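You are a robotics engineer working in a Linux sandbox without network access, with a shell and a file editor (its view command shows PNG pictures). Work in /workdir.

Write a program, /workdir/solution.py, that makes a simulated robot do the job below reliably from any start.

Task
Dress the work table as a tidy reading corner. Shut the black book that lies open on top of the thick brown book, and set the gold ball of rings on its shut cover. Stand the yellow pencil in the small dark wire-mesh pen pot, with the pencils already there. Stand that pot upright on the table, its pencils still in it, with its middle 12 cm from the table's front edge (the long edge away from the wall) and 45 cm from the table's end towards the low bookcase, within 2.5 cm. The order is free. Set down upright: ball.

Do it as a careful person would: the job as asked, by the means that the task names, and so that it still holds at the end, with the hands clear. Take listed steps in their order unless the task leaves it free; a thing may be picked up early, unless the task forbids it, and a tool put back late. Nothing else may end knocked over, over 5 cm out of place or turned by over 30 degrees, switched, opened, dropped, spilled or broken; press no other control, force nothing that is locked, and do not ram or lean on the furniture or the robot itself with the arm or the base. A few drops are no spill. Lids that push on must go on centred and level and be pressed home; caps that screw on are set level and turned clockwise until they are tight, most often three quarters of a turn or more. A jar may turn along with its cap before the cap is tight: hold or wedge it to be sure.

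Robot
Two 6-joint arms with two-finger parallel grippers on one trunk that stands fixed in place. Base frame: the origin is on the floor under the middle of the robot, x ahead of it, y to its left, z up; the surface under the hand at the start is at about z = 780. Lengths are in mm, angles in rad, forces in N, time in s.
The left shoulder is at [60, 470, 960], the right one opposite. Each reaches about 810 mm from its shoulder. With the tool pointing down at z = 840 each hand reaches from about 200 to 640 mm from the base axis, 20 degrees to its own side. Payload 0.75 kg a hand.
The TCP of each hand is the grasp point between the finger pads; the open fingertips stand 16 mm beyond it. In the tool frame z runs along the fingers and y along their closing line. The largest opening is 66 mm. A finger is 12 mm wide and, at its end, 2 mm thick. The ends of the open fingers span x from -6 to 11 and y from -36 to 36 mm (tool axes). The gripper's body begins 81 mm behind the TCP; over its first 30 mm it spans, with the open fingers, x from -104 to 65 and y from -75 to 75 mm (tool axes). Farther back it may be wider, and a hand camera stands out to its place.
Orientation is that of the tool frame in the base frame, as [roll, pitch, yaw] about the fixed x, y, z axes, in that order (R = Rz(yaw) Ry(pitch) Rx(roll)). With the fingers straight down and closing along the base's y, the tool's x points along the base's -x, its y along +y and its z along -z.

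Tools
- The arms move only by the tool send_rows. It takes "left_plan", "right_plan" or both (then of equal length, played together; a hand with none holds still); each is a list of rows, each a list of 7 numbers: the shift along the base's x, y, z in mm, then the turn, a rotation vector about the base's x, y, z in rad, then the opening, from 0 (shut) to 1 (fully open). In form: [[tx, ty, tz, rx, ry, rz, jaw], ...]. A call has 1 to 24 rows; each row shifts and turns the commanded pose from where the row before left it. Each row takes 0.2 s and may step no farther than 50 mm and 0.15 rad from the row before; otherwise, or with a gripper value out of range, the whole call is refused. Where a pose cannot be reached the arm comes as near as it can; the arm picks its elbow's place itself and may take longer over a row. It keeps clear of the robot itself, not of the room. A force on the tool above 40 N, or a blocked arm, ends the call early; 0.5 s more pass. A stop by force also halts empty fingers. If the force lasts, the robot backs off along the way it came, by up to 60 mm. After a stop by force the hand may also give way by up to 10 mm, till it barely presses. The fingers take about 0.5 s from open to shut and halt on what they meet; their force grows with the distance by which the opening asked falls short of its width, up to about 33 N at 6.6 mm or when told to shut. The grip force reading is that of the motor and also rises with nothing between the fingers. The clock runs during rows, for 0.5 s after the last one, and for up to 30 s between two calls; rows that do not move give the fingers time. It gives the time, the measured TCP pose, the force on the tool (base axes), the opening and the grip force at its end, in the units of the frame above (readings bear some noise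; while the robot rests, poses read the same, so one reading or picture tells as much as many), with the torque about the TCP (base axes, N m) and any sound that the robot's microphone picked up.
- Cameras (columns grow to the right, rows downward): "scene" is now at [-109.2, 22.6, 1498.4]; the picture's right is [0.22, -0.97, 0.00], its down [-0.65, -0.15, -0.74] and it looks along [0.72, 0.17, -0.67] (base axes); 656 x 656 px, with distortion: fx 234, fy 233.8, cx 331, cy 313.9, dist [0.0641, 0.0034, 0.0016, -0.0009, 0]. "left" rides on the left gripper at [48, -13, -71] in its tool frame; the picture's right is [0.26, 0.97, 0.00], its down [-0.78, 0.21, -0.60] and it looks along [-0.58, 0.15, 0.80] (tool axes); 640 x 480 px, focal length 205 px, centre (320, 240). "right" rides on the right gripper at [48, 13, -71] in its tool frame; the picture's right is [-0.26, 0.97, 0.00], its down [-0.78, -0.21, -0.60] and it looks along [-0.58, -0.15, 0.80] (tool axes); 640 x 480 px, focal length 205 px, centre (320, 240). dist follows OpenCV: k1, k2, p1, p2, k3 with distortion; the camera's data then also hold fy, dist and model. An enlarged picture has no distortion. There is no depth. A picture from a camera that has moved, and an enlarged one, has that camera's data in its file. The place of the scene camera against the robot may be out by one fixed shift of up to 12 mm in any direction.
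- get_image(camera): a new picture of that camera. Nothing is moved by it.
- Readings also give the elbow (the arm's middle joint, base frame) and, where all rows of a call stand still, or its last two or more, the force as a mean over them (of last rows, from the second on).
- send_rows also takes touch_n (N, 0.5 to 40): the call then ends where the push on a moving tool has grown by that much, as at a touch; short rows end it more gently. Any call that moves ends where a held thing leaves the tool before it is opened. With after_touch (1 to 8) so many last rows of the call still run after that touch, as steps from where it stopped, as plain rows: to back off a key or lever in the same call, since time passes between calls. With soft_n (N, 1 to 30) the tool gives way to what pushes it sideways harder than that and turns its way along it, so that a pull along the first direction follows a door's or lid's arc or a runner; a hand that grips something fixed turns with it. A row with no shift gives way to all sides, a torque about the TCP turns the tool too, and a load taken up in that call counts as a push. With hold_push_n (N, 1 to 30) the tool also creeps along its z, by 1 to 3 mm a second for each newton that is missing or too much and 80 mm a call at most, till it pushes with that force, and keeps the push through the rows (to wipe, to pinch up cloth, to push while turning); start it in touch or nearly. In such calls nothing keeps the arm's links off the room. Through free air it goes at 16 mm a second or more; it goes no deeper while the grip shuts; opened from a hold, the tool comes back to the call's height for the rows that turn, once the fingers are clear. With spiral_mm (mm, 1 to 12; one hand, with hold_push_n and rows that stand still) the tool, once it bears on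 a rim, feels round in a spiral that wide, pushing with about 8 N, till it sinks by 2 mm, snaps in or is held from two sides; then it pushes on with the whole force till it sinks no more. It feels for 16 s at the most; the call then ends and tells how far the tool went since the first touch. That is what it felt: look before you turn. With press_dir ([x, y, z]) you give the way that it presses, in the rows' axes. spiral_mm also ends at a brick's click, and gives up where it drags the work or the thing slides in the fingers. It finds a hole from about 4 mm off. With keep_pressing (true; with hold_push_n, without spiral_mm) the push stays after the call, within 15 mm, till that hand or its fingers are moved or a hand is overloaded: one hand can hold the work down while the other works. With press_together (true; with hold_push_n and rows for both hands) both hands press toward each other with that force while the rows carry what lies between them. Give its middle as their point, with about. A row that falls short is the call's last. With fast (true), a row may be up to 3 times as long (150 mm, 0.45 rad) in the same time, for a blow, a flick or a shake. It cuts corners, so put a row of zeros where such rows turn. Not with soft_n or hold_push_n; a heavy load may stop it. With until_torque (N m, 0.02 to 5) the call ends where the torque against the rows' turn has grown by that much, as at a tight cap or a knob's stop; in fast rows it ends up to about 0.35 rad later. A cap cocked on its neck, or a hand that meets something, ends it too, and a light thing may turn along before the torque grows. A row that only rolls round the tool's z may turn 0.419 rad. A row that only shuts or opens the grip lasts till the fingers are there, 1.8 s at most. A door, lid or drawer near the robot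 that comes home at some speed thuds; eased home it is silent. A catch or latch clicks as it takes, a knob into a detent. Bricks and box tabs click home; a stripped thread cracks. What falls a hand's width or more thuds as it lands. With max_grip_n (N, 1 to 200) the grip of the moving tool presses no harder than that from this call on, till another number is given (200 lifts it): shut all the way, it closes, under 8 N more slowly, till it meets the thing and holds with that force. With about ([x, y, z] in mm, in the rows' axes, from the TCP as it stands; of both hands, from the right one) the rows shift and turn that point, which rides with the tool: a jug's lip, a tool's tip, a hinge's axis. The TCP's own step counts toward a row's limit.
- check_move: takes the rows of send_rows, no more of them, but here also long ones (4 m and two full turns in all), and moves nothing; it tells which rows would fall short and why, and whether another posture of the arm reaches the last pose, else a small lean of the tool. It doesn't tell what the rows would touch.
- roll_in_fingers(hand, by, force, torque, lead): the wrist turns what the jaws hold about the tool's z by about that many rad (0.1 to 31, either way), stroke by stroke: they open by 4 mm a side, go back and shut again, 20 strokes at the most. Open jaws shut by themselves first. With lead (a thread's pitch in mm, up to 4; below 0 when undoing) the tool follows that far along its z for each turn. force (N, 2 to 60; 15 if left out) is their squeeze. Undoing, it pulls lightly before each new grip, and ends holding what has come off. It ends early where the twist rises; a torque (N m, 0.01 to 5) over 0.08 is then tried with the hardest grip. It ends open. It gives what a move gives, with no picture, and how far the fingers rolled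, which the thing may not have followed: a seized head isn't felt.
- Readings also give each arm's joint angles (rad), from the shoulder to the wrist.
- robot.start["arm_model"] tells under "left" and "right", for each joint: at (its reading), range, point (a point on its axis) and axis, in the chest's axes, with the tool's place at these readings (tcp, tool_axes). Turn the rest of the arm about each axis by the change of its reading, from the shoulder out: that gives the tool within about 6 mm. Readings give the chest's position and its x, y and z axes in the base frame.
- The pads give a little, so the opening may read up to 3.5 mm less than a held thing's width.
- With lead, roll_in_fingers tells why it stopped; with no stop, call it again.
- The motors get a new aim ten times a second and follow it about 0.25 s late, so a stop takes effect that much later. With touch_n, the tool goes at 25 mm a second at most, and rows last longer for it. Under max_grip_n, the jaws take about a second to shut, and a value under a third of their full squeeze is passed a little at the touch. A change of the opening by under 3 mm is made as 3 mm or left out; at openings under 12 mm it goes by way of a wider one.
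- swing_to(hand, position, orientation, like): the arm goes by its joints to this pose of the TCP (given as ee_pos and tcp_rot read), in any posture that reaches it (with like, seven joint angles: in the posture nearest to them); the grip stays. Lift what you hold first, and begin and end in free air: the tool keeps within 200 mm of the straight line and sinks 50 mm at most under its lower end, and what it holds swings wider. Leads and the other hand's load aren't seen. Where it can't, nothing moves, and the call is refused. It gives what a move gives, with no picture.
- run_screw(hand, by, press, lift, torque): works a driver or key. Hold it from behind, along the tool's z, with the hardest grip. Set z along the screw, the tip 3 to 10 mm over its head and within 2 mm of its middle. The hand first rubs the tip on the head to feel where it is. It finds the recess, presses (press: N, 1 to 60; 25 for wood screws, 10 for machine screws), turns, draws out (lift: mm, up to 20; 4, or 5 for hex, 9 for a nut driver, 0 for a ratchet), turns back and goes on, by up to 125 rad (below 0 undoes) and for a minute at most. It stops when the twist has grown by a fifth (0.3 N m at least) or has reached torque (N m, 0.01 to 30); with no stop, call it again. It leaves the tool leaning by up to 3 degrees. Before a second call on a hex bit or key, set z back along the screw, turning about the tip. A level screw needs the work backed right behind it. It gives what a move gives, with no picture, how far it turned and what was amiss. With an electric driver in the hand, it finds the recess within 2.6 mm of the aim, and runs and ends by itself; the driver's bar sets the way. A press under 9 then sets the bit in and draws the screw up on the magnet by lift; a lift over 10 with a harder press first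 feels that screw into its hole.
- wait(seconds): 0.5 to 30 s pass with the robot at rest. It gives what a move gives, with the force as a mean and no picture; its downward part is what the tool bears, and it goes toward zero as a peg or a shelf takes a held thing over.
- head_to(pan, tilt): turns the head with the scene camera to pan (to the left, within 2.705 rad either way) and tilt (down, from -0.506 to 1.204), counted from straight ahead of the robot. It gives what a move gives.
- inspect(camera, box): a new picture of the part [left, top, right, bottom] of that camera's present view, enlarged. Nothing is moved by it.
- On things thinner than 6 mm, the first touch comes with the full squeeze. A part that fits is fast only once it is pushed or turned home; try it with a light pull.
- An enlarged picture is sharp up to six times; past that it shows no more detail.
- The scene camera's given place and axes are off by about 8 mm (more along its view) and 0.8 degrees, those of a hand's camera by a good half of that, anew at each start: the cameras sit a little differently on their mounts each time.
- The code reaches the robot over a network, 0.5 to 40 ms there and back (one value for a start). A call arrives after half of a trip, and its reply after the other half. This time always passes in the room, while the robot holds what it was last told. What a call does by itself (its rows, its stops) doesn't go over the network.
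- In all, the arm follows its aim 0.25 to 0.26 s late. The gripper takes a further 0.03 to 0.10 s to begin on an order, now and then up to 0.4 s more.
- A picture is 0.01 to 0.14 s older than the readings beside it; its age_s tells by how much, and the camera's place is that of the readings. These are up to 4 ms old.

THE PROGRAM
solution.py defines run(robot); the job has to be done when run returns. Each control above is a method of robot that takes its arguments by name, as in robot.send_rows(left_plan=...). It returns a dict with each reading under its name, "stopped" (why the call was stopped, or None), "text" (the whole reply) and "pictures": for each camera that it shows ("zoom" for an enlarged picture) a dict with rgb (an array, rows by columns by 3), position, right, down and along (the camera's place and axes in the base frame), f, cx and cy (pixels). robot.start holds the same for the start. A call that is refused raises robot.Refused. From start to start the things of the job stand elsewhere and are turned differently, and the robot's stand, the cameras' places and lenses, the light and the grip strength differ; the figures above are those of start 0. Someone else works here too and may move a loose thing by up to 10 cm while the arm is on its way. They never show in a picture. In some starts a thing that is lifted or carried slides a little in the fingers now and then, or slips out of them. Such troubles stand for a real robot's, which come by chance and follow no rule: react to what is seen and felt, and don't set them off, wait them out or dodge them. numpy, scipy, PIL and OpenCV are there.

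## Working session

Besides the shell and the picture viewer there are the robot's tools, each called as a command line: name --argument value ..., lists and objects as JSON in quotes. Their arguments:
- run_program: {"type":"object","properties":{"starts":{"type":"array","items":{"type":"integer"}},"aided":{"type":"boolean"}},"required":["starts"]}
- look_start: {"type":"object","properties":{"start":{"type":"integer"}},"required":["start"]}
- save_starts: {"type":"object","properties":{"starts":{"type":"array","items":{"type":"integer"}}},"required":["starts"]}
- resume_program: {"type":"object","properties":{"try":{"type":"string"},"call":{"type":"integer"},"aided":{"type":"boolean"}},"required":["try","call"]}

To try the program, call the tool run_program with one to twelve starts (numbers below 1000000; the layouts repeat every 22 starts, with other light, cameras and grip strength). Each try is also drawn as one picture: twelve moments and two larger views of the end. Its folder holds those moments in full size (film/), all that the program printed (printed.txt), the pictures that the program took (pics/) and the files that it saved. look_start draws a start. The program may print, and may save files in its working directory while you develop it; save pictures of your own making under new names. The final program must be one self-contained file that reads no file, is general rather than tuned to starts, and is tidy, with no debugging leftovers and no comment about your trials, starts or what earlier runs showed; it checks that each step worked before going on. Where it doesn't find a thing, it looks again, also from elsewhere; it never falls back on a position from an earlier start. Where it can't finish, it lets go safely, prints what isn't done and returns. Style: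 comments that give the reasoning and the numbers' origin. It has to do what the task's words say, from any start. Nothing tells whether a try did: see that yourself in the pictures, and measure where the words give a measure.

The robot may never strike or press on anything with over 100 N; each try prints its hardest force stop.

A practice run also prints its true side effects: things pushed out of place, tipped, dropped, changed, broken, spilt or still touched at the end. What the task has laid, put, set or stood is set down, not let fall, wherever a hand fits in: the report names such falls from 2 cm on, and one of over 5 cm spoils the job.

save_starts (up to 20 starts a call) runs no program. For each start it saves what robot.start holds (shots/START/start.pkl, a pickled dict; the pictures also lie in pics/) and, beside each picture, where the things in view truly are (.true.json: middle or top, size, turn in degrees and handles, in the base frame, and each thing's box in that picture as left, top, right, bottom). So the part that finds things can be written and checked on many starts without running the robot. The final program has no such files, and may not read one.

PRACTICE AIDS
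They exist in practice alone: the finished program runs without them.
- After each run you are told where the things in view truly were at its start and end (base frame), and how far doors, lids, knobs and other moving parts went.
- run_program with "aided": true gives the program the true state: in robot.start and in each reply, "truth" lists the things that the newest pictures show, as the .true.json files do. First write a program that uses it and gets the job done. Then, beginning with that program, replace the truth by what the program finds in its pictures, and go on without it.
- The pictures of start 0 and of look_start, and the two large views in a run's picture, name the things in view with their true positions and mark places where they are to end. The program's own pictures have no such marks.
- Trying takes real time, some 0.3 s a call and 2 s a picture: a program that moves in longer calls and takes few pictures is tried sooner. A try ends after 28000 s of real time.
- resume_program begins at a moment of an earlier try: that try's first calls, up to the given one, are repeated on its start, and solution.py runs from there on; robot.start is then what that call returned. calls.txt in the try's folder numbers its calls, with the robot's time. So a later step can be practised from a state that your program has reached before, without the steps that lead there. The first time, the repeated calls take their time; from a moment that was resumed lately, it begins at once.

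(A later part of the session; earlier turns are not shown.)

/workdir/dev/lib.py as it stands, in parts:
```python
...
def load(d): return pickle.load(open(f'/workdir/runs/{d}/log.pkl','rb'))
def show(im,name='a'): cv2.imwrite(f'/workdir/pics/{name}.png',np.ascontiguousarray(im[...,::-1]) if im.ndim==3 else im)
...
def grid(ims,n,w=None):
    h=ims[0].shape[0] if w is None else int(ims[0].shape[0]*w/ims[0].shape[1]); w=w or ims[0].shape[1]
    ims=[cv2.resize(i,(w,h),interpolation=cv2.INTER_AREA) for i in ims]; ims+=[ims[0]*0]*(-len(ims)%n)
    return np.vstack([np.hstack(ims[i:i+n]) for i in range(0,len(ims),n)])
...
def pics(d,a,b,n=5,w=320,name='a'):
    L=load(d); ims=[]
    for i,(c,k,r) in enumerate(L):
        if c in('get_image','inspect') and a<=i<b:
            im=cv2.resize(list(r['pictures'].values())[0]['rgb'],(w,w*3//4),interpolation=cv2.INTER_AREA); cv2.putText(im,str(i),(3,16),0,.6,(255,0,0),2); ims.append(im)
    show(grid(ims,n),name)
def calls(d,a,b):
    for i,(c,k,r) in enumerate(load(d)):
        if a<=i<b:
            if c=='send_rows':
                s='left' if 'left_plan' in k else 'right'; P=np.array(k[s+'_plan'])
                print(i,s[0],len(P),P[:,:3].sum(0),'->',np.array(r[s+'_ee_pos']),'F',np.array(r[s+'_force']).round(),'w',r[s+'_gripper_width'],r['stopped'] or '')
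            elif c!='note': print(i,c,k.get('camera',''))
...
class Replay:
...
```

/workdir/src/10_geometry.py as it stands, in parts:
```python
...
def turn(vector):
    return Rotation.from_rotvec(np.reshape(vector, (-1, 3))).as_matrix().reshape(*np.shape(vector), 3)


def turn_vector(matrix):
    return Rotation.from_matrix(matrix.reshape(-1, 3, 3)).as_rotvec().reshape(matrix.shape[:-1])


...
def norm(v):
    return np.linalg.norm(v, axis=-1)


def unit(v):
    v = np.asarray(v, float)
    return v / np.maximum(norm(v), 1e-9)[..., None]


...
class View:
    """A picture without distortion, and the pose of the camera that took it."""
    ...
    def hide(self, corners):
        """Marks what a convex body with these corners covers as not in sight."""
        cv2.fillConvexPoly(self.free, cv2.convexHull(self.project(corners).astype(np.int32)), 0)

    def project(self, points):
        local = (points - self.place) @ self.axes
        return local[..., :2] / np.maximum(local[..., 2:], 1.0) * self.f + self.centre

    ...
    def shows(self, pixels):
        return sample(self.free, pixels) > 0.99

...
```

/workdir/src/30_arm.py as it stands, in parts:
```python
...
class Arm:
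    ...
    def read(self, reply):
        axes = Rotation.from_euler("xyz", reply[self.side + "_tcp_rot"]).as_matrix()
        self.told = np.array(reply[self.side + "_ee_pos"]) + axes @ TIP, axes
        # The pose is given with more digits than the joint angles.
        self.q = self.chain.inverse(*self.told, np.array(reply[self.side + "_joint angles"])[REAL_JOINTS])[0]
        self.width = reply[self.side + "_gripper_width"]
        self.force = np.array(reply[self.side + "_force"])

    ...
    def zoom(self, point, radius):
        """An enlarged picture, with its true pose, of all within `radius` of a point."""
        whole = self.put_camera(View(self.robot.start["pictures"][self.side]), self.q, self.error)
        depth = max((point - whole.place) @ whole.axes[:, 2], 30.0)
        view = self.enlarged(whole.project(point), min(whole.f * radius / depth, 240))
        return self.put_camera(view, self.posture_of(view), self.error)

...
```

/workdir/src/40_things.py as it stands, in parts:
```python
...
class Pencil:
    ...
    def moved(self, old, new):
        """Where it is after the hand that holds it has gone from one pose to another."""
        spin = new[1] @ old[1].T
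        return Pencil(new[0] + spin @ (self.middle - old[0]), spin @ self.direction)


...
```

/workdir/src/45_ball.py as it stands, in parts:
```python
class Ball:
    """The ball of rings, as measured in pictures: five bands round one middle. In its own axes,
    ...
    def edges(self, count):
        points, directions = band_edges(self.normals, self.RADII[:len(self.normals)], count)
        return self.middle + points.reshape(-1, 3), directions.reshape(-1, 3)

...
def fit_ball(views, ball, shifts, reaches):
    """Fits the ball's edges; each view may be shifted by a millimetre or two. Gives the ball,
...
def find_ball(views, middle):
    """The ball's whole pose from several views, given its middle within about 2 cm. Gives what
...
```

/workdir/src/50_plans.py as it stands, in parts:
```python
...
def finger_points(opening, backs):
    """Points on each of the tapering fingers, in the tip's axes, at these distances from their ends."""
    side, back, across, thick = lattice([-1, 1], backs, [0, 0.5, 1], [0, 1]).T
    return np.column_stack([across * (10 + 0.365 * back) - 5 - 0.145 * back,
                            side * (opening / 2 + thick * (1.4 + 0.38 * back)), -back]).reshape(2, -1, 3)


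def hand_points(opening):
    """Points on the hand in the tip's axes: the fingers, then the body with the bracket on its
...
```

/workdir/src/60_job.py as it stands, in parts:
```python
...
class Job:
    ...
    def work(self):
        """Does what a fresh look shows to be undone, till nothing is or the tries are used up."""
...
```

```bash
cd /workdir && cat src/45_ball.py src/50_plans.py
```

```text
class Ball:
    """The ball of rings, as measured in pictures: five bands round one middle. In its own axes,
    x runs through the two pins and y is the normal of the dark outer ring, on which it stands.
    The second ring is riveted to that one; the other three swivel on the pins."""

    RADII = np.array([48.0, 46.75, 45.2, 43.65, 42.7])
    BAND = 9.3
    RIVETED = unit([-0.879, 0.469, 0.088])
    SPREAD = np.radians([84.0, -62.0, 24.0])  # the swivel rings' angles while nothing has turned them
    UPRIGHT = unit([0.410, 0.0, 0.912])  # standing upright, the pins slope by 24.2 degrees
    STANDS = 48.5  # the height of its middle when it stands

    def __init__(self, middle, axes, swivels):
        self.middle, self.axes, self.swivels = middle, axes, swivels
        own = [[0, 1, 0], self.RIVETED] + [[0, np.cos(angle), np.sin(angle)] for angle in swivels]
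        self.normals = np.array(own) @ axes.T
        self.up = axes @ self.UPRIGHT
        self.tilt = np.arccos(np.clip(self.up[2], -1, 1))

    def moved(self, old, new):
        """Where it is after the hand that holds it has gone from one pose to another."""
        spin = new[1] @ old[1].T
        return Ball(new[0] + spin @ (self.middle - old[0]), spin @ self.axes, self.swivels)

    def edges(self, count):
        points, directions = band_edges(self.normals, self.RADII[:len(self.normals)], count)
        return self.middle + points.reshape(-1, 3), directions.reshape(-1, 3)

    def gap(self, points, without):
        """The distance of points from all its bands but one."""
        points = points - self.middle
        heights = points @ np.delete(self.normals, without, 0).T
        radii = np.sqrt(np.maximum((points ** 2).sum(-1, keepdims=True) - heights ** 2, 0))
        return np.hypot(np.maximum(abs(heights) - self.BAND / 2, 0), radii - np.delete(self.RADII, without)).min(-1)

    def in_sight(self, points, eye):
        """Which points no band hides from the eye."""
        rays, eye = unit(points - eye), eye - self.middle
        reach, clear = norm(points - self.middle - eye), True
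        for normal, radius in zip(self.normals, self.RADII):
            slope, height = rays @ normal, eye @ normal
            a, b, c = 1 - slope ** 2, rays @ eye - slope * height, eye @ eye - height ** 2 - radius ** 2
            root = np.sqrt(np.maximum(b * b - a * c, 0))
            for hit in ((-b - root) / a, (-b + root) / a):
                clear &= ~((root > 0) & (abs(height + hit * slope) < self.BAND / 2 + 0.5) & (hit < reach - 1.5))
        return clear


def band_edges(normals, radii, count):
    """Points on both edges of bands round the origin, and the edges' directions: (band, point, 3)."""
    out = ring(1.0, count)[0] @ frames_round(normals)
    middles, half = out * np.reshape(radii, (-1, 1, 1)), normals[:, None] * Ball.BAND / 2
    return np.concatenate([middles - half, middles + half], 1), np.tile(np.cross(normals[:, None], out), (1, 2, 1))


def gold_score(view):
    """Gives a score for the ball's middles: brass up to its outline and none beyond. The brass is
    yellower or darker than the wood, but neither grey nor as yellow as cards and cloth."""
    red, yellow, light = np.moveaxis(off_wood(view, 0.7), -1, 0)
    gold = (ramp(yellow - 0.25 * light, 0.12, 0.2) * ramp(yellow, -0.1, -0.04) * ramp(-yellow, -0.8, -0.55)
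            * ramp(red, -0.15, -0.08))
    gold = blur(cv2.morphologyEx(gold, cv2.MORPH_OPEN, disc(1)), 2)
    out = ring(1.0, 36)[0]

    def score(middles):
        around = out @ frames_round(unit(middles - view.place))
        return sum(weight * sample(gold, view.project(middles[:, None] + radius * around)).mean(1)
                   for radius, weight in ((20, 0.2), (32, 0.3), (39, 0.3), (44, 0.3), (49, -1), (52, -1), (58, -0.5)))

    return score


def spot_ball(views, height):
    """Where the ball's middle is, if it is at about this height."""
    best = 0.0, None
    for view in views:
        middles = map_points(lattice(np.arange(0, 600, 8), np.arange(0, MAP_SHAPE[1], 8)), height)
        middles = middles[view.shows(view.project(middles))]
        if len(middles):
            score = gold_score(view)
            middle, value = climb(score, middles[score(middles).argmax()], [4, 4, 0], 2)
            best = max(best, (value, middle), key=lambda found: found[0])
    if best[0] < 0.12:
        raise Failed("the ball is not in view")
    return best[1]


def ridge_field(view, middle, sharpness):
    """Edges that stand out from their neighbours within some mm. Near the ball's outline any band
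    would find edges of its own direction otherwise."""
    scale = view.f / ((middle - view.place) @ view.axes[:, 2])
    field = edge_field(view.rgb, max(0.3 * scale, 1.0))
    field /= norm(field)[..., None] + 0.02
    return blur(field, sharpness * scale) - blur(field, 3.5 * sharpness * scale), scale


def ring_votes(view, middle, normals):
    """How well a band with each of the normals fits a view, for each ring's radius, once the
    middle is shifted across the view to where the best bands fit best; and that shift."""
    field, scale = ridge_field(view, middle, 0.7)

    def outlines(radius):
        points, directions = band_edges(normals, radius, 28)
        return [part.astype(np.float32) for part in view.across(middle + points, directions)]

    def votes(outline, shift):
        return edge_strength(field, outline[0] + shift, outline[1]).mean(1)

    outline = outlines(46.5)
    shifts = lattice(*[np.arange(-2, 2.1, 1.0) * scale] * 2).astype(np.float32)
    shift = max(shifts, key=lambda shift: np.sort(votes(outline, shift))[-10:].sum())
    return np.array([votes(outlines(radius), shift) for radius in Ball.RADII]), view.axes[:, :2] @ shift / scale


def guess_ball(views, middle, count):
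    """The likeliest turns of the ball's two fixed rings, and how far each view has them shifted."""
    heights = (np.arange(2500) + 0.5) / 2500  # normals 3 degrees apart, on a golden spiral
    normals = turn(np.arange(2500)[:, None] * 2.39996 * UP)[..., 0] * np.sqrt(1 - heights ** 2)[:, None]
    normals[:, 2] = heights
    votes, shifts = zip(*[ring_votes(view, middle, normals) for view in views])
    votes = np.tile(np.mean(votes, axis=0), 2)
    pins = np.concatenate([normals, -normals])
    nearest = cKDTree(pins)
    # Each way of the pins has a fan of normals, 3 degrees apart, for the rings that hold them.
    fan = ring(1.0, 120)[0] @ frames_round(pins)
    frames = np.stack(np.broadcast_arrays(pins[:, None], fan, np.cross(pins[:, None], fan)), -1)
    fan_votes = votes[:, nearest.query(fan)[1]]
    total = fan_votes[0] + votes[1, nearest.query(frames @ Ball.RIVETED)[1]]
    # Four rings meet at the pins: the four best of the fan that lie 9 degrees apart.
    rest = fan_votes.max(0)[:, :60]
    for _ in range(4):
        total += 0.7 * rest.max(1, keepdims=True)
        rest = np.where(abs((np.arange(60) - rest.argmax(1)[:, None] + 30) % 60 - 30) < 3, -1, rest)
    balls = []
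    for index in np.argsort(-total, axis=None)[:3000]:
        axes = frames[divmod(index, 120)]
        if len(balls) < count and all(np.sum(axes * ball.axes) < 1 + 2 * np.cos(0.15) for ball in balls):
            balls.append(Ball(middle, axes, []))
    return balls, np.array(shifts)


def fit_ball(views, ball, shifts, reaches):
    """Fits the ball's edges; each view may be shifted by a millimetre or two. Gives the ball,
    the views' shifts and the share of the edges that were found."""
    def parts(x):
        return Ball(x[:3], turn(x[3:6]) @ ball.axes, x[6:6 + len(ball.swivels)]), x[-3 * len(views):].reshape(-1, 3)

    def model(x, view, sight=True):
        guess, shift = parts(x)[0], parts(x)[1][views.index(view)]
        points, directions = guess.edges(60)
        return points + shift, directions, sight and guess.in_sight(points, view.place - shift)

    x = np.concatenate([ball.middle, np.zeros(3), ball.swivels, np.ravel(shifts)])
    x, share = fit_edges(views, model, x, [6.0] * 3 + [0.1] * (3 + len(ball.swivels)) + [1.0] * 3 * len(views), reaches)
    return *parts(x), share


def with_swivels(views, fields, ball, shifts):
    """Adds the swivel rings, each at the angle at which a band of its radius fits best."""
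    angles = np.radians(np.arange(0, 180, 1.0))
    fan = Ball(ball.middle, ball.axes, angles).normals[2:]
    swivels = []
    for radius in Ball.RADII[2:]:
        points, directions = band_edges(fan, radius, 60)
        known, votes = Ball(ball.middle, ball.axes, swivels), 0
        for view, field, shift in zip(views, fields, shifts):
            clear = known.in_sight(ball.middle + points, view.place - shift)
            strength = edge_strength(field, *view.across(ball.middle + shift + points, directions))
            votes += ((strength - 0.02) * clear).mean(1)
        swivels.append(angles[votes.argmax()])
    return Ball(ball.middle, ball.axes, np.array(swivels))


def find_ball(views, middle):
    """The ball's whole pose from several views, given its middle within about 2 cm. Gives what
    fit_ball does; the share is over 0.7 for the right pose and under 0.65 for any other."""
    scores = [gold_score(view) for view in views]
    middle = climb(lambda middles: sum(score(middles) for score in scores), middle, [6, 6, 6], 3)[0]
    guesses, first_shifts = guess_ball(views, middle, 8)
    fields = [ridge_field(view, middle, 0.3)[0] for view in views]

    def complete(guess, shifts):
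        ball, shifts, _ = fit_ball(views, Ball(guess.middle, guess.axes, []), shifts, (2.5, 1.5, 1.0))
        return fit_ball(views, with_swivels(views, fields, ball, shifts), shifts, (1.5, 1.0))

    fits = [complete(guess, first_shifts) for guess in guesses]
    # Half a turn about the rivets leaves the fixed rings as they were and moves the pins by 11 degrees.
    ball, shifts, _ = max(fits, key=lambda fit: fit[2])
    fits.append(complete(Ball(ball.middle, turn(np.pi * unit(np.cross(*ball.normals[:2]))) @ ball.axes, []), shifts))
    # A ring seen on edge fits any radius, so the rings' even spread gets a hearing of its own.
    ball, shifts, _ = max(fits, key=lambda fit: fit[2])
    fits.append(fit_ball(views, Ball(ball.middle, ball.axes, Ball.SPREAD), shifts, (1.5, 1.0)))
    return max(fits, key=lambda fit: fit[2])


# ---------------------------------------------------------------- choosing how to take hold

def finger_points(opening, backs):
    """Points on each of the tapering fingers, in the tip's axes, at these distances from their ends."""
    side, back, across, thick = lattice([-1, 1], backs, [0, 0.5, 1], [0, 1]).T
    return np.column_stack([across * (10 + 0.365 * back) - 5 - 0.145 * back,
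                            side * (opening / 2 + thick * (1.4 + 0.38 * back)), -back]).reshape(2, -1, 3)


def hand_points(opening):
    """Points on the hand in the tip's axes: the fingers, then the body with the bracket on its
    -x side, the camera on its +x side, and the wrist."""
    return np.concatenate([*finger_points(opening, [0, 4, 8, 14, 22, 32, 45, 60, 80]),
                           lattice([-35, 0, 35], np.linspace(-75, 75, 7), [-97, -124, -150]),
                           lattice([-60, -82, -104], [-24, 0, 24], [-97, -135]),
                           lattice([45, 68], [-35, 0, 35], [-75, -100]),
                           *[ring(38, 8)[0] - back * UP for back in (180, 215, 250)]])


def clearance(places, axes, opening, distances):
    """How clear of things the hand is at each pose. Its place is known best at the fingers'
    ends, so each point has to keep away by a further tenth of its distance from there."""
    points = hand_points(opening)
    world = places[..., None, :] + points @ np.swapaxes(axes, -1, -2)
    return (np.min([distance(world) for distance in distances], axis=0) + 0.1 * points[:, 2]).min(-1)


def above_table(points):
    return points[..., 2] - TABLE_Z


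class Plan:
    """An arm and the poses that it is to go through, with the numbers that they came from."""

    def __init__(self, cost, arm, places, axes, x):
        self.cost, self.arm, self.poses, self.x = cost, arm, list(zip(places, axes)), x


def choose(arms, tried, places, axes, costs, crowding, what):
    """The best of the paths (path, pose) that an arm can follow. To its own cost each adds that
    of crowding(indices), which is dearer to work out, and that of an awkward posture."""
    best = None
    order = np.argsort(costs)
    for batch in np.array_split(order, len(order) // 150 + 1):
        if best and best.cost < costs[batch[0]]:
            break
        total = costs[batch] + crowding(batch)
        keep = total < (best.cost if best else np.inf)
        batch, total = batch[keep], total[keep]
        for arm in arms if len(batch) else []:
            near = (norm(places[batch] - 216 * axes[batch][..., 2] - arm.chain.shoulder) < 610).all(1)
            if near.any():
                q, slack = arm.posture(places[batch[near]], axes[batch[near]])
                slack = np.where(abs(np.diff(q, axis=1)).max((1, 2), initial=0) < 2.0, slack.min(1), -1)
                value = np.where(slack > 0.08, total[near] + 3 * np.maximum(0.45 - slack, 0), np.inf)
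                index = batch[near][value.argmin()]
                if value.min() < (best.cost if best else np.inf):
                    best = Plan(value.min(), arm, places[index], axes[index], tried[index])
    if best is None:
        raise Failed(f"no arm has a clear way to {what}")
    return best


def crowded(gap, least, ample):
    """The cost of a gap: none when it is ample, and no way through under the least."""
    return np.where(gap < least, np.inf, 3 * np.clip((ample - gap) / (ample - least), 0, 1) ** 2)


FORK_ENTRY, FORK_OPENING, FORK_DEPTH = 52.0, 40.0, 24.0


def fork_poses(book, x, angles):
    """Poses of the hand as a fork over a side edge of the cover: it slopes down along the hinge
    and rolls with the cover. x: the edge (-1 or 1), which way up the hand is (-1 or 1), the
    distance from the hinge, the slope, and how much the hand is skewed at the start and the end."""
    edge, flip, radius, slope, first, last = x.T[:, :, None, None]
    skew = last + (first - last) * angles[..., None] / book.angle
    along = (-edge * book.side * np.cos(skew) + book.out * np.sin(skew)) * np.cos(slope) - UP * np.sin(slope)
    normal = book.radial(angles - np.pi / 2)
    axes = tool_frame(along, flip * normal)
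    # The cover runs askew between the fingers, with equal play to both.
    sine = (along * normal).sum(-1, keepdims=True)
    aside = flip * axes[..., 1] * sine / np.sqrt(1 - sine ** 2) / 2
    rim = book.hinge + radius * book.radial(angles) + edge * book.side * Book.LENGTH / 2 + normal * Book.BOARD / 2
    return rim + FORK_DEPTH * (along - aside), axes


def plan_cover(arms, book, things):
    """The fork's way in (two poses), round (ten) and out (two)."""
    skews = np.linspace(-0.6, 0.6, 7)
    tried = lattice([-1, 1], [-1, 1], [50, 65, 80, 95], [0.5, 0.65, 0.8], skews, skews)
    radius, slope = tried[:, 2], tried[:, 3]
    # At the end the lower finger is 5 above the page; it draws out level and lets the cover down.
    lowest = FORK_DEPTH / 2 * np.sin(slope) + (FORK_OPENING / 2 + 1.4) * np.cos(slope) + 1.2
    end = np.arcsin((Book.PAGE[2] + 5 + lowest - Book.TOP) / radius)
    shares = np.array([1, 1, *np.linspace(1, 0, 10), 0, 0])
    places, axes = fork_poses(book, tried, end[:, None] + np.outer(book.angle - end, shares))
    places[:, :2] -= axes[:, :2, :, 2] * [[80], [45]]
    places[:, -2:] -= 30 * unit(axes[:, -2:, :, 2] * [1, 1, 0])
    places[:, -1] -= 45 * axes[:, -1, :, 2]
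    # With the camera uppermost half way round, the hand sees the table throughout.
    costs = (1.0 * (axes[:, 7, 2, 0] < 0) + abs(radius - 80) / 30 + 3 * (slope - 0.5)
             + 1.5 * abs(tried[:, 4:]).sum(1))

    def crowding(k):
        return (crowded(clearance(places[k], axes[k], FORK_ENTRY, [above_table] + things).min(1), 0, 20)
                + crowded(clearance(places[k, :6], axes[k, :6], FORK_ENTRY, [book.stack_distance]).min(1), 0, 10))

    return choose(arms, tried, places, axes, costs, crowding, "the cover")


POT_OPENING, POT_DEPTH, POT_LIFT = 30.0, 24.0, 17.0


def plan_pot(arms, pot, goal, things):
    """The pot is wider than the hand opens, so its wall is pinched. The poses: above the hold,
    at it, lifted, over the goal, down, and above that."""
    tried = lattice(np.arange(0, 2 * np.pi, np.pi / 12), np.linspace(-0.6, 0.6, 7), [-1, 1], [-0.5, 0, 0.5])
    bearing, lean, flip, twist = tried.T[:, :, None]
    out, tangent = heading(bearing[:, 0]), heading(bearing[:, 0] + np.pi / 2)
    held = tool_frame(tangent * np.sin(lean) - UP * np.cos(lean), flip * out)
    # Leaning fingers cross the wall aslant; the middle of that stretch is square to the wall.
    hold = out * Pot.RADIUS + tangent * POT_DEPTH / 2 * np.tan(lean) + (Pot.HEIGHT - POT_DEPTH) * UP
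    spin = yaw(twist[:, 0])
    places = np.stack([pot.foot + hold] * 3 + [goal + spun(spin, hold)] * 3, 1)
    places += np.outer([65, 0, POT_LIFT, POT_LIFT, 0, 65], UP)
    axes = np.stack([held] * 3 + [spin @ held] * 3, 1)
    costs = (3 * lean ** 2 + abs(twist))[:, 0]

    def crowding(k):
        return (crowded(clearance(places[k, :2], axes[k, :2], POT_OPENING, [pot.pencil_distance]).min(1), 0, 15)
                + crowded(clearance(places[k], axes[k], POT_OPENING, things).min(1), 0, 20))

    return choose(arms, tried, places, axes, costs, crowding, "the pot")


PENCIL_OPENING, PENCIL_NARROW = 24.0, 13.0


def plan_pencil(arm, pencil, table, things):
    """The pencil is taken near the end that is to be its top, by a hand that leans towards that
    end: standing it up then leaves the hand sloping down, with its camera on top. The poses: above
    the hold, on the table with the fingers wide and narrow, and drawn clear of the cloth. x begins
    with the way (-1 or 1) of the end that is to go down."""
    tried = lattice([-1, 1], [108, 118, 128, 138], np.arange(0.15, 0.86, 0.1), np.linspace(-0.45, 0.45, 7))
    way, length, lean, roll = tried.T[:, :, None]
    down = way * pencil.direction
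    aside = np.cross(UP, down)
    axes = turn(roll * down) @ tool_frame(down * np.sin(lean) - UP * np.cos(lean), aside)
    grip = pencil.middle - down * (length - Pencil.HALF)

    def covered(middles):
        """How much of the table round these points of the pencil is not bare wood."""
        along, across = lattice([-10, 0, 10], [-17, -12, 12, 17]).T[:, :, None]
        points = middles[:, None] + along * down[:, None] + across * aside[:, None]
        return 1 - sample(table.wood, map_pixels(points)).mean(1, keepdims=True)

    # The fingers' lower corners rest on the table, so that the pads reach under the pencil's middle.
    wide, narrow = [grip * [1, 1, 0] + 2 * down + UP * (TABLE_Z + 5 * np.sin(lean) + (opening / 2 + 1.4) * abs(np.sin(roll)))
                    for opening in (PENCIL_OPENING, PENCIL_NARROW)]
    # An end that lies on the cloth may catch in it, so it is drawn out lengthwise before the lift.
    draw = 50 * (covered(pencil.middle - 75 * down) - covered(pencil.middle + 75 * down))
    places, axes = np.stack([wide + 60 * UP, wide, narrow, narrow + 4 * UP + draw * down], 1), np.stack([axes] * 4, 1)
    # Only bare wood should be under the fingers, or they would take the cloth along.
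    costs = 6 * covered(grip) + 0.5 * (way > 0) + abs(length - 128) / 20 + 3 * abs(lean - 0.55) + 3 * abs(roll) + 20 * roll ** 2

    def crowding(k):
        return crowded(clearance(places[k], axes[k], PENCIL_OPENING, things).min(1), 0, 20)

    return choose([arm], tried, places, axes, costs[:, 0], crowding, "the pencil")


def plan_standing(arm, pencil, pot, things):
    """How the arm stands the pencil that it holds, lower end first, on the freest spot of the
    pot's floor. The poses: with that end over the rim, just over the floor, and the hand drawn back."""
    spots = pot.foot + lattice(np.arange(-30, 31, 2), np.arange(-30, 31, 2), [0])
    shadows = Pot(pot.foot, pot.pencils * [1, 1, 0] + TABLE_Z * UP)
    spot = spots[np.minimum(Pot.RADIUS - 2 - norm(spots - pot.foot), shadows.pencil_distance(spots)).argmax()]
    place, held = arm.pose
    tried = lattice(np.arange(-np.pi, np.pi, np.pi / 12), [4, 10, 16])
    spin = yaw(tried[:, 0]) @ shortest_turn(pencil.direction, -UP)
    places = spot + np.outer(Pot.FLOOR + tried[:, 1], UP) + spin @ (place - pencil.middle - Pencil.HALF * pencil.direction)
    axes = np.stack([spin @ held] * 3, 1)
    places = np.stack([places + (Pot.HEIGHT + 15) * UP, places, places - 50 * axes[:, 0, :, 2]], 1)
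    # Side on to the head, the pencil shows how it has slid in the fingers.
    costs = tried[:, 1] / 6 + 1.5 * (1 - abs(axes[:, 0, 0, 1])) + norm(turn_vector(spin)) / 4

    def crowding(k):
        return crowded(clearance(places[k], axes[k], PENCIL_OPENING, things + [pot.distance]).min(1), 0, 15)

    return choose([arm], tried, places, axes, costs, crowding, "the pot's mouth")


BALL_OPENING, BALL_DEPTH, BALL_LIFT = 20.0, 6.0, 15.0


def ball_holds(ball):
    """Pinches across the band of one of the two fixed rings, in the ball's axes: their numbers,
    places, axes and costs. The other rings leave the fingers room only away from the pins."""
    tried = lattice([0, 1], np.arange(0, 2 * np.pi, np.pi / 24), np.linspace(-0.8, 0.8, 9), [-1, 1])
    own = Ball(np.zeros(3), np.eye(3), ball.swivels)
    which, lean = tried[:, 0].astype(int), tried[:, 2:3]
    frames = frames_round(own.normals[which])
    out, normal = spun(np.swapaxes(frames, 1, 2), heading(tried[:, 1])), frames[:, 2]
    axes = tool_frame(np.cross(normal, out) * np.sin(lean) - out * np.cos(lean), tried[:, 3:] * normal)
    places = out * Ball.RADII[which, None] + BALL_DEPTH * axes[:, :, 2]
    fingers = np.concatenate([*finger_points(BALL_OPENING, [0, 3, 6, 10, 15, 22]), *finger_points(Ball.BAND, [0, 3])])
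    points = places[:, None] + fingers @ np.swapaxes(axes, 1, 2)
    gaps = np.where(which, own.gap(points, 1).min(1), own.gap(points, 0).min(1))
    # Held at its own top, the ball hangs upright without twisting the pinch.
    costs = crowded(gaps, 0.5, 6) + 3 * np.arccos(np.clip(out @ Ball.UPRIGHT, -1, 1)) + 1.5 * abs(lean[:, 0])
    keep = np.isfinite(costs)
    return tried[keep], places[keep], axes[keep], costs[keep]


def plan_ball(arms, ball, spot, things):
    """A hold from which the hand can stand the ball upright on a spot. The poses: before the hold,
    at it, lifted as high as the spot asks, turning (three), over the spot and on it."""
    holds, own_places, own_axes, costs = ball_holds(ball)
    offsets, axes = own_places @ ball.axes.T, ball.axes @ own_axes
    for back in (0, 35):
        gaps = clearance(ball.middle + offsets - back * axes[:, :, 2], axes, BALL_OPENING, things + [above_table])
        costs = costs + crowded(gaps, 0, 15) / 2
    tried = lattice(np.flatnonzero(np.isfinite(costs)), np.linspace(-1.6, 1.6, 9))
    if not len(tried):
        raise Failed("the ball lies so that no ring can be pinched")
    k = tried[:, 0].astype(int)
    standing = spot + Ball.STANDS * UP
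    lifted = np.append(ball.middle[:2], max(standing[2], ball.middle[2]) + BALL_LIFT)
    middles = np.array([ball.middle] * 2 + [lifted] * 4 + [standing + BALL_LIFT * UP, standing])
    whole = turn_vector(yaw(tried[:, 1]) @ shortest_turn(ball.up, UP))
    spins = turn(whole[:, None] * np.array([0, 0, 0, 1 / 3, 2 / 3, 1, 1, 1])[:, None])
    places, axes = middles + spun(spins, offsets[k, None]), spins @ axes[k, None]
    places[:, 0] -= 35 * axes[:, 0, :, 2]

    def crowding(k):
        return crowded(clearance(places[k, 3:], axes[k, 3:], BALL_OPENING, things + [above_table]).min(1), 0, 15)

    return choose(arms, np.column_stack([holds[k], tried[:, 1]]), places, axes, costs[k] + norm(whole), crowding,
                  "the ball")
```

```bash
cd /workdir && cat dev/log.py dev/full.py && cat runs/015_start31/dev.txt | head -70
```

```text
import pickle
class Log:
    def __init__(s,robot): s._r=robot; s.start=robot.start; s.Refused=robot.Refused; s.L=[('start',{},robot.start)]
    def __getattr__(s,n):
        def f(**k):
            r=getattr(s._r,n)(**k); s.L.append((n,k,r)); return r
        return f
    def note(s,name,x): s.L.append(('note',name,x))
    def save(s): pickle.dump(s.L,open('log.pkl','wb'))
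np.set_printoptions(precision=1,suppress=True,linewidth=170)
np.set_printoptions(precision=1,suppress=True,linewidth=170)
def plain(x): return dict(x.__dict__,VIEW=1) if isinstance(x,View) else {k:plain(v) for k,v in x.items()} if isinstance(x,dict) else [plain(v) for v in x] if isinstance(x,(list,tuple)) else x
_run=globals().get("run")
def run(robot):
    robot=Log(robot)
    try: go(robot)
    finally: robot.save()
import sys
np.set_printoptions(precision=1)
_F=open('dev.txt','w'); _R=[None]
def _say(*a): print(len(_R[0].L),*a,file=_F,flush=True)
def _spy(owner,name,fmt):
    f=getattr(owner,name) if owner else globals()[name]
    def w(*a,**k):
        try: r=f(*a,**k)
        except Failed as e: _say(name,'FAILED',e); raise
        t=fmt(r,*a)
        if t is not None: _say(name,t)
        return r
    setattr(owner,name,w) if owner else globals().__setitem__(name,w)
for _n in ('plan_pot','plan_cover','plan_pencil','plan_standing','plan_ball'): _spy(None,_n,lambda p,*a:f'{p.arm.side} {[round(float(v),2) for v in p.x]} {p.cost:.1f}')
_spy(None,'find_ball',lambda r,v,m:f'{len(v)} {r[0].middle} tilt {np.degrees(r[0].tilt):.1f} share {r[2]:.2f}')
_spy(None,'refit_pencil',lambda r,v,p,*a:f'{r[0].ends[1]-p.ends[1]} {r[1]:.2f}')
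_spy(None,'find_pot',lambda r,*a:None)
_spy(None,'find_book',lambda r,*a:None)
_spy(None,'find_pencil',lambda r,*a:None)
_spy(None,'standing_pencil',lambda r,v,p:f'{r[0]:.2f}' if r[0]>0.2 else None)
_spy(None,'pot_near',lambda r,v,f:f'{r[1]-f} {r[0]:.2f}' if sys._getframe(2).f_code.co_name=='expect_pot' else None)
_spy(None,'fit_ball',lambda r,v,b,s,re:f'{r[0].middle-b.middle} {np.degrees(turn_vector(r[0].axes@b.axes.T))} {r[2]:.2f}' if re[0]>=4 else None)
_spy(Job,'survey',lambda r,j:f'pot {j.pot and j.pot.foot[:2]-j.goal[:2]} pencil {j.pencil and j.pencil.middle} book {j.book and j.book.x[:2]} {j.book and np.degrees(j.book.x[2:])} ball {j.ball_middle}')
_spy(Arm,'touch_down',lambda r,a,p:f'{a.pose[0]-p[0]} {np.degrees(norm(turn_vector(a.pose[1]@p[1].T))):.1f}')
_spy(Arm,'grip',lambda r,a:f'{a.width}')
_spy(Arm,'sight',lambda r,*a:None if len(r[1])>100 else f'only {len(r[1])}')
_spy(Arm,'send',lambda r,*a:None)
_spy(Arm,'settle',lambda r,a,p,*x:None if r else f'short {(a.pose[0]-p[0])@p[1]}')
def go(robot):
    _R[0]=robot; _run(robot)
51 survey pot [206.6 -99.9] pencil [568.7 205.7 784. ] book [ 445.6 -104.6] [359.9 167.3] ball [ 320.  -240.   828.5]
51 plan_pot left [1.57, -0.4, -1.0, 0.0] 0.5
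65 pot_near [-0.2  0.2  0. ] 0.37
66 grip 5.0
75 touch_down [ 0.2  0.5 -0.3] 0.5
87 survey pot [-2.1 -2.2] pencil [569.5 205.6 784. ] book [ 445.5 -104.6] [359.9 167.3] ball [ 320.  -240.   828.5]
87 plan_cover right [-1.0, 1.0, 50.0, 0.5, -0.6, 0.0] 2.0
100 settle short [ 0.6 -1.5  1.1]
121 survey pot [-2.3 -2. ] pencil [569.1 205.9 784. ] book [445.5 -95.6] [358.4   0. ] ball [ 317.  -239.   828.5]
121 plan_pencil left [1.0, 128.0, 0.35, -0.0] 2.5
129 refit_pencil [ 1.9 -0.   0. ] 0.77
133 touch_down [1.9 0.5 0.2] 0.3
136 touch_down [2.3 0.8 0.1] 0.5
137 grip 6.0
137 plan_standing left [2.09, 4.0] 1.3
144 refit_pencil [ 0.1  0.4 -2.5] 0.79
144 plan_standing left [0.0, 4.0] 0.7
158 standing_pencil 0.63
158 survey pot [-2.3 -1.3] pencil [351.  167.4 862.1] book [445.5 -95.6] [358.4   0. ] ball [ 317.  -239.   828.5]
164 find_ball 2 [ 316.5 -239.1  830.2] tilt 13.3 share 0.77
164 plan_ball right [1.0, 4.71, 0.0, 1.0, 0.8] 2.3
173 fit_ball [ 0.3 -1.1 -0.8] [ 0.2 -0.1  0. ] 0.51
173 find_ball 2 [ 314.8 -240.9  832.7] tilt 73.0 share 0.29
183 standing_pencil 0.63
183 survey pot [-2.3 -1.3] pencil [351.  167.4 862.1] book [445.5 -95.6] [358.4   0. ] ball [ 317.  -239.   828.5]
189 find_ball 2 [ 316.4 -239.   830.5] tilt 13.3 share 0.79
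189 plan_ball right [1.0, 4.71, 0.0, 1.0, 0.8] 2.3
198 fit_ball [-0.1 -0.8  1.7] [0.1 0.  0. ] 0.50
198 find_ball 2 [ 312.8 -240.5  835.2] tilt 93.9 share 0.31
208 standing_pencil 0.63
208 survey pot [-2.3 -1.3] pencil [351.  167.4 862.1] book [445.5 -95.6] [358.4   0. ] ball [ 317.  -239.   828.5]
214 find_ball 2 [ 316.4 -239.   830.5] tilt 13.3 share 0.78
214 plan_ball right [1.0, 4.71, 0.0, 1.0, 0.8] 2.3
223 fit_ball [ 1.1 -1.5 -2.1] [0.1 0.  0.1] 0.52
223 find_ball 2 [ 312.8 -239.9  833.6] tilt 64.7 share 0.25
233 standing_pencil 0.63
233 survey pot [-2.3 -1.3] pencil [351.  167.4 862.1] book [445.5 -95.6] [358.4   0. ] ball [ 317.  -239.   828.5]
239 find_ball 2 [ 316.4 -239.   830.5] tilt 13.2 share 0.79
239 plan_ball right [1.0, 4.71, 0.0, 1.0, 0.8] 2.3
248 fit_ball [ 1.1 -2.  -1.8] [ 0.2 -0.1  0. ] 0.52
248 find_ball 2 [ 313.5 -238.1  832.4] tilt 135.9 share 0.43
258 standing_pencil 0.64
258 survey pot [-2.3 -1.3] pencil [351.  167.4 862.1] book [445.5 -95.6] [358.4   0. ] ball [ 317.  -239.   828.5]
264 find_ball 2 [ 316.4 -239.   830.5] tilt 13.3 share 0.78
264 plan_ball right [1.0, 4.71, 0.0, 1.0, 0.8] 2.3
273 fit_ball [ 0.7 -1.4 -1.5] [ 0.1  0.1 -0. ] 0.50
273 find_ball 2 [ 312.  -238.3  833.2] tilt 104.5 share 0.29
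283 standing_pencil 0.64
283 survey pot [-2.3 -1.3] pencil [351.  167.4 862.1] book [445.5 -95.6] [358.4   0. ] ball [ 317.  -239.   828.5]
289 find_ball 2 [ 316.4 -238.9  830.8] tilt 13.2 share 0.78
289 plan_ball right [1.0, 4.71, 0.0, 1.0, 0.8] 2.3
298 fit_ball [ 0.7 -1.8 -1.8] [ 0.2 -0.1 -0. ] 0.49
298 find_ball 2 [ 315.1 -239.   832.1] tilt 13.4 share 0.48
308 standing_pencil 0.63
308 survey pot [-2.3 -1.3] pencil [351.  167.4 862.1] book [445.5 -95.6] [358.4   0. ] ball [ 317.  -239.   828.5]
```

```bash
cd /workdir && cat > dev/q.py <<'E'
exec(open('/workdir/dev/lib.py').read())
calls('015_start31',160,178)
pics('015_start31',160,174,3,480)
E
python dev/q.py
```

```text
160 r 18 [   5.1  255.9 -144.9] -> [ 316.6 -243.1  985.4] F [1. 0. 7.] w 66.0 
161 r 2 [0. 0. 0.] -> [ 316.3 -242.7  984.9] F [ 1. -0.  7.] w 66.0 
162 get_image right
163 inspect right
164 r 3 [0. 0. 0.] -> [ 316.2 -241.9  982.9] F [3. 1. 6.] w 19.5 
165 r 20 [-24.6  24.5  28.5] -> [ 290.9 -213.5 1002.1] F [ 7. 11.  0.] w 19.5 
166 r 2 [0. 0. 0.] -> [ 290.7 -213.5 1002.2] F [ 7. 10.  0.] w 19.5 
167 get_image right
168 r 7 [   0.2   -0.  -106.7] -> [ 292.2 -215.1  906.6] F [1. 1. 6.] w 19.5 
169 r 2 [0. 0. 0.] -> [ 291.8 -214.9  905.8] F [ 1. -0.  5.] w 19.5 
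170 get_image right
171 inspect right
172 inspect scene
173 r 3 [0. 0. 0.] -> [ 291.3 -215.5  904.4] F [-1. -2.  4.] w 19.5 
174 r 8 [-17.4  14.4  46.4] -> [ 274.2 -203.8  938.5] F [  1.  -1. -10.] w 19.5 
175 r 4 [-0.7 -0.7 64.2] -> [ 273.7 -204.  1000.9] F [ 0.  1. -9.] w 19.5 
176 r 24 [  41.9 -294.1  112.5] -> [ 320.3 -493.  1118.5] F [ 2.  1. -9.] w 19.5 
177 inspect scene
```

View /workdir/pics/a.png

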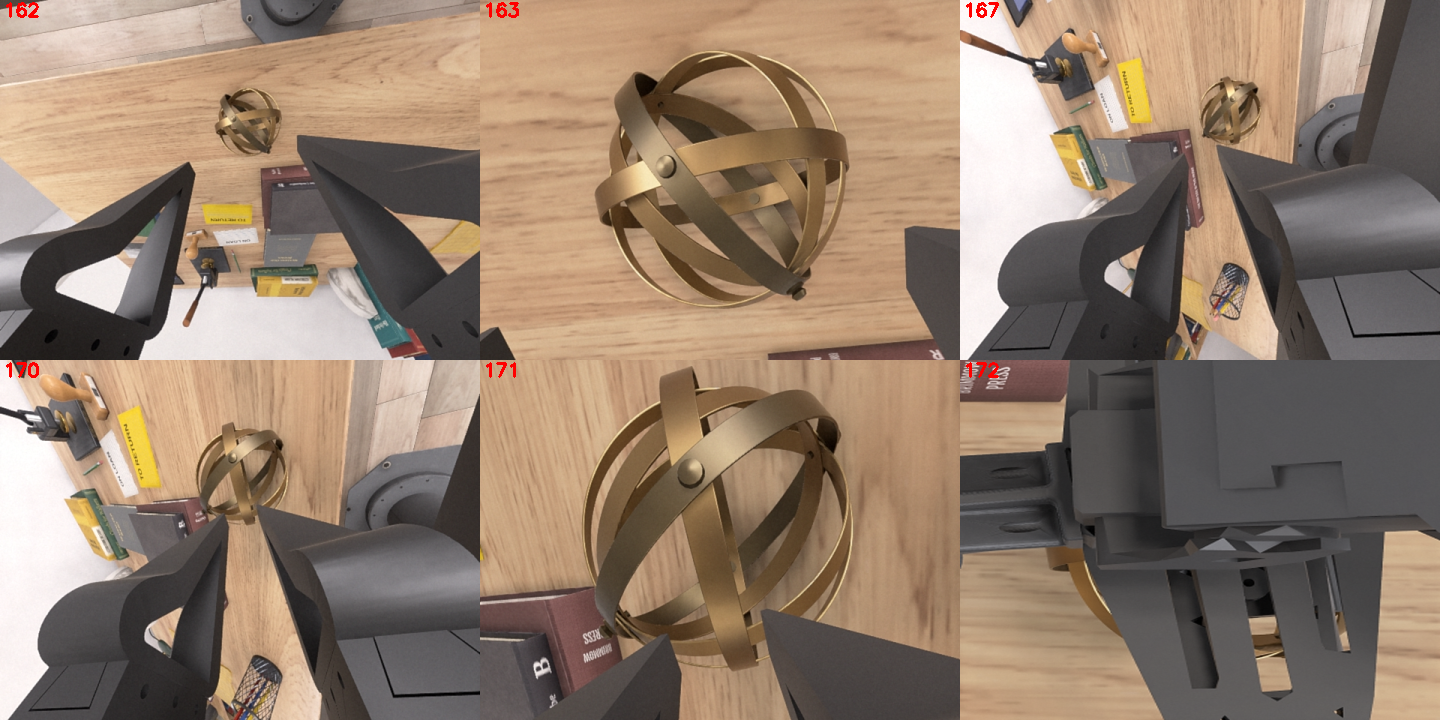

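```bash
cd /workdir && cat > dev/q.py <<'E'
exec(open('/workdir/dev/lib.py').read())
import copy
_orig=Job.refit_ball
ims=[]
def spy(self,arm,ball):
    i=self.robot.i
    views=[arm.zoom(ball.middle,62), self.head.zoom(ball.middle,70)]
    self.robot.i=i
    place,axes=arm.pose
    for view in views:
        for finger in finger_points(arm.width,[0,60]): view.hide(place+finger@axes.T)
    out=[]
    f,s,sh=fit_ball(views,ball,np.zeros((2,3)),(4,2.5,1.5,1.0)); a=f.middle+s[0]; A=f.axes
    t=f'{i} both {(a-ball.middle)@axes} {sh:.2f}'
    f,s,sh=fit_ball(views[:1],ball,np.zeros((1,3)),(4,2.5,1.5,1.0))
    t+=f' | hand {(f.middle+s[0]-a)@axes} {np.degrees(turn_vector(f.axes@A.T))} {sh:.2f}'
    H=hand_points(arm.width)
    views[1].hide(place+H[H[:,2]<-55]@axes.T)
    f,s,sh=fit_ball(views,ball,np.zeros((2,3)),(4,2.5,1.5,1.0))
    vis=views[1].shows(views[1].project(ball.edges(60)[0])).mean()
    t+=f' | mask {vis:.2f} {(f.middle+s[0]-a)@axes} {np.degrees(turn_vector(f.axes@A.T))} {sh:.2f}'
    print(t,flush=True)
    ims.append((views[1].rgb*(0.5+0.5*views[1].free[...,None])).astype(np.uint8))
    return _orig(self,arm,ball)
Job.refit_ball=spy
for d in sys.argv[1:]:
    print(d)
    r=Replay(d); j=Job(r)
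    try: j.work()
    except End as e: print('end',e)
show(grid(ims[:24],6,260))
E
(python dev/q.py 015_start30 015_start38 015_start27 > /tmp/a.txt 2>&1; cat /tmp/a.txt)
```

```text
015_start30
173 both [-0.7  2.   1.7] 0.77 | hand [ 0.2 -0.  -0.9] [0.3 0.1 0. ] 0.76 | mask 1.00 [0. 0. 0.] [0. 0. 0.] 0.77
176 both [0.4 0.  0.3] 0.75 | hand [ 0.1  0.  -0.9] [ 0.3 -0.1  0.1] 0.79 | mask 0.99 [0. 0. 0.] [0. 0. 0.] 0.75
187 both [ 0.9 -0.4  0.4] 0.83 | hand [ 0.1 -0.  -0.4] [ 0.2  0.1 -0.1] 0.72 | mask 0.98 [0. 0. 0.] [0. 0. 0.] 0.83
194 both [ 0.1 -0.1 -0.8] 0.82 | hand [ 0.  -0.  -0.2] [ 0.1  0.  -0. ] 0.76 | mask 0.99 [0. 0. 0.] [0. 0. 0.] 0.82
015_start38
181 both [-1.9  3.1  2.9] 0.78 | hand [ 0.1  0.  -0.5] [-0.2  0.2 -0. ] 0.76 | mask 1.00 [0. 0. 0.] [0. 0. 0.] 0.78
186 both [0.2 0.1 0.2] 0.78 | hand [ 0.1 -0.  -0.2] [-0.2  0.1  0. ] 0.75 | mask 1.00 [0. 0. 0.] [0. 0. 0.] 0.78
197 both [ 0.6  0.2 -0.4] 0.78 | hand [ 0.1 -0.  -0.5] [ 0.   0.4 -0. ] 0.76 | mask 0.98 [0. 0. 0.] [0. 0. 0.] 0.78
202 both [-0.1  0.1 -0.8] 0.79 | hand [ 0.2  0.1 -0.5] [ 0.1  0.3 -0. ] 0.75 | mask 0.98 [0. 0. 0.] [0. 0. 0.] 0.79
Trying to stand the yellow pencil in the pot: the pencil is no longer where it was.
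015_start27
174 both [0.5 2.9 1.6] 0.76 | hand [ 0.1  0.  -0.2] [ 0.  -0.1 -0. ] 0.76 | mask 0.70 [0. 0. 0.] [-0. -0. -0.] 0.79
177 both [-0.  -0.6  0.3] 0.73 | hand [ 0.   0.  -0.2] [ 0.  -0.1  0. ] 0.78 | mask 0.57 [-0.  0.  0.] [-0.  0.  0.] 0.76
188 both [ 0.4 -0.8 -1. ] 0.49 | hand [ 0.1 -0.   0.2] [-0.2 -0.1 -0.1] 0.78 | mask 0.00 [ 0.1 -0.   0.2] [-0.2 -0.1 -0.1] 0.78
Trying to set the ball on the book: the ball is not where it should be.
222 both [1.  1.2 0.3] 0.77 | hand [ 0.1  0.  -0.4] [-0.  -0.1  0. ] 0.72 | mask 0.75 [ 0.  -0.  -0.1] [-0. -0. -0.] 0.79
225 both [-0.1 -0.2  0.4] 0.75 | hand [ 0. -0. -0.] [ 0. -0.  0.] 0.78 | mask 0.58 [ 0. -0. -0.] [0. 0. 0.] 0.78
236 both [ 0.1 -1.2 -0.9] 0.46 | hand [ 0.  -0.   0.4] [-0.3 -0.  -0.2] 0.75 | mask 0.00 [ 0.  -0.   0.4] [-0.3 -0.  -0.2] 0.75
Trying to set the ball on the book: the ball is not where it should be.
270 both [1.6 0.5 0.6] 0.79 | hand [ 0.1  0.  -0.2] [ 0.1 -0.   0.1] 0.76 | mask 0.81 [ 0. -0. -0.] [ 0. -0. -0.] 0.80
275 both [ 0.2 -0.3  0. ] 0.78 | hand [ 0.1  0.  -0.2] [ 0.1 -0.  -0. ] 0.78 | mask 0.65 [-0.  -0.   0.1] [ 0.  0. -0.] 0.79
287 both [ 0.3 -1.8 -1.2] 0.47 | hand [ 0.  -0.   0.3] [-0.1 -0.  -0.1] 0.79 | mask 0.00 [ 0.  -0.   0.3] [-0.1 -0.  -0.1] 0.79
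Trying to set the ball on the book: the ball is not where it should be.
321 both [1.6 0.4 0.5] 0.81 | hand [ 0.1  0.  -0.2] [0.1 0.  0.1] 0.76 | mask 0.81 [-0. -0.  0.] [ 0. -0. -0.] 0.82
328 both [0.2 0.1 0.1] 0.79 | hand [ 0.  -0.  -0.1] [0.1 0.  0. ] 0.80 | mask 0.66 [-0. -0.  0.] [0. 0. 0.] 0.81
339 both [-0.2 -1.8 -0.7] 0.47 | hand [ 0.1 -0.   0.3] [-0.4 -0.2 -0.2] 0.77 | mask 0.00 [ 0.1 -0.   0.3] [-0.4 -0.2 -0.2] 0.77
Trying to set the ball on the book: the ball is not where it should be.
372 both [0.4 1.5 1.8] 0.78 | hand [ 0.1  0.  -0.2] [-0.  -0.1 -0.1] 0.75 | mask 0.91 [ 0. -0. -0.] [-0. -0. -0.] 0.77
376 both [ 0.5 -0.4  0. ] 0.79 | hand [ 0.1 -0.  -0.1] [-0.  -0.1 -0.1] 0.79 | mask 0.67 [-0.  -0.   0.1] [-0.  0. -0.] 0.81
391 both [-0.3 -2.  -0.4] 0.36 | hand [-0.  0.  0.] [-0.1  0.   0. ] 0.80 | mask 0.00 [-0.  0.  0.] [-0.1  0.   0. ] 0.80
Trying to set the ball on the book: the ball is not where it should be.
424 both [-2.3 -1.2  0.4] 0.83 | hand [-0.  -0.  -0.2] [ 0.   0.1 -0.1] 0.77 | mask 1.00 [0. 0. 0.] [0. 0. 0.] 0.83
428 both [ 0.3 -0.1 -0. ] 0.84 | hand [-0.  -0.1  0. ] [-0.1  0.1 -0.2] 0.76 | mask 0.98 [0. 0. 0.] [0. 0. 0.] 0.84
444 both [ 0.4  1.  -0.6] 0.74 | hand [ 0.2  0.  -0.4] [-0.4 -0.6 -0.5] 0.71 | mask 0.65 [ 0.1 -0.1 -0.3] [-0.1 -0.2 -0.2] 0.77
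450 both [ 0.1  0.1 -0.3] 0.75 | hand [ 0.2 -0.1 -0.1] [-0.  -0.1 -0.6] 0.67 | mask 0.66 [ 0.1 -0.1 -0.3] [-0.1 -0.1 -0.1] 0.75
```

```bash
cd /workdir && cat > dev/q.py <<'E'
exec(open('/workdir/dev/lib.py').read())
_orig=Job.refit_ball
S=[]
def spy(self,arm,ball):
    i=self.robot.i
    views=[arm.zoom(ball.middle,62), self.head.zoom(ball.middle,70)]
    self.robot.i=i
    place,axes=arm.pose
    for view in views:
        for finger in finger_points(arm.width,[0,60]): view.hide(place+finger@axes.T)
    H=hand_points(arm.width); views[1].hide(place+H[H[:,2]<-55]@axes.T)
    f,s,sh=fit_ball(views[:1],ball,np.zeros((1,3)),(4,2.5,1.5,1.0))
    S.append((d,i,[dict(v.__dict__) for v in views],(f.middle+s[0],f.axes,f.swivels),arm.pose,arm.holds))
    return _orig(self,arm,ball)
Job.refit_ball=spy
for d in sys.argv[1:]:
    r=Replay(d); j=Job(r)
    try: j.work()
    except End as e: print('end',e)
pickle.dump(S,open('/workdir/dev/ballshots.pkl','wb'))
E
python dev/q.py 015_start30 015_start38 015_start27 015_start31 >/dev/null 2>&1; ls -la dev/ballshots.pkl
cat > dev/q2.py <<'E'
exec(open('/workdir/dev/lib.py').read())
S=pickle.load(open('/workdir/dev/ballshots.pkl','rb'))
def mk(x):
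    v=View.__new__(View); v.__dict__.update(x); return v
rng=np.random.default_rng(0)
for d,i,vs,b,pose,holds in S:
    if not holds or (d.endswith('27') and 230<i<400): continue
    vs=[mk(v) for v in vs]; b=Ball(*b); t=f'{d} {i}'
    for ang,sh in ((0.05,2),(0.1,3),(0.2,4),(0.35,5)):
        R=turn(ang*pose[1][:,1]*rng.choice([-1,1])); dv=unit(rng.normal(size=3)*[1,0,1])@pose[1].T*sh
        g=b.moved(pose,(pose[0]+dv,R@pose[1]))
        f,s,share=fit_ball(vs[:1],g,np.zeros((1,3)),(4,2.5,1.5,1.0))
        t+=f' | {norm(f.middle+s[0]-b.middle):.1f} {np.degrees(norm(turn_vector(f.axes@b.axes.T))):.1f} {share:.2f}'
    for n in (1,2):
        t0=time.time(); f,s,share=find_ball(vs[:n],g.middle)
        t+=f' || {norm(f.middle+s[0]-b.middle):.1f} {np.degrees(norm(turn_vector(f.axes@b.axes.T))):.1f} {share:.2f} {time.time()-t0:.0f}s'
    print(t,flush=True)
E
python dev/q2.py
```

```text
-rw-r--r-- 1 agent agent 170401936 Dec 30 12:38 dev/ballshots.pkl
015_start30 187 | 0.1 0.0 0.72 | 0.2 0.0 0.69 | 6.3 7.4 0.34 | 13.9 17.0 0.35 || 6.2 176.0 0.37 3s || 4.4 162.3 0.30 6s
015_start30 194 | 0.0 0.0 0.78 | 6.1 7.6 0.33 | 7.0 10.4 0.33 | 14.2 19.2 0.30 || 7.3 177.9 0.43 3s || 0.2 0.1 0.82 6s
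015_start38 197 | 0.0 0.0 0.74 | 0.1 0.0 0.75 | 8.5 11.7 0.31 | 7.0 11.3 0.37 || 2.8 179.7 0.44 3s || 0.5 0.2 0.80 5s
015_start38 202 | 0.2 0.1 0.73 | 5.1 6.8 0.33 | 3.7 8.0 0.38 | 16.5 21.3 0.30 || 21.8 161.1 0.34 3s || 0.6 0.3 0.79 5s
015_start27 188 | 0.0 0.0 0.79 | 0.0 0.0 0.78 | 8.7 11.5 0.30 | 16.1 18.8 0.28 || 0.0 0.0 0.79 3s || 7.9 156.8 0.28 5s
015_start27 444 | 0.1 0.2 0.68 | 5.3 6.9 0.31 | 2.4 4.3 0.56 | 16.7 24.0 0.32 || 3.7 177.5 0.37 3s || 0.1 0.4 0.77 5s
015_start27 450 | 0.3 0.9 0.65 | 0.0 0.3 0.71 | 11.4 15.3 0.29 | 17.2 22.5 0.25 || 2.7 65.9 0.40 2s || 0.3 0.5 0.75 5s
```

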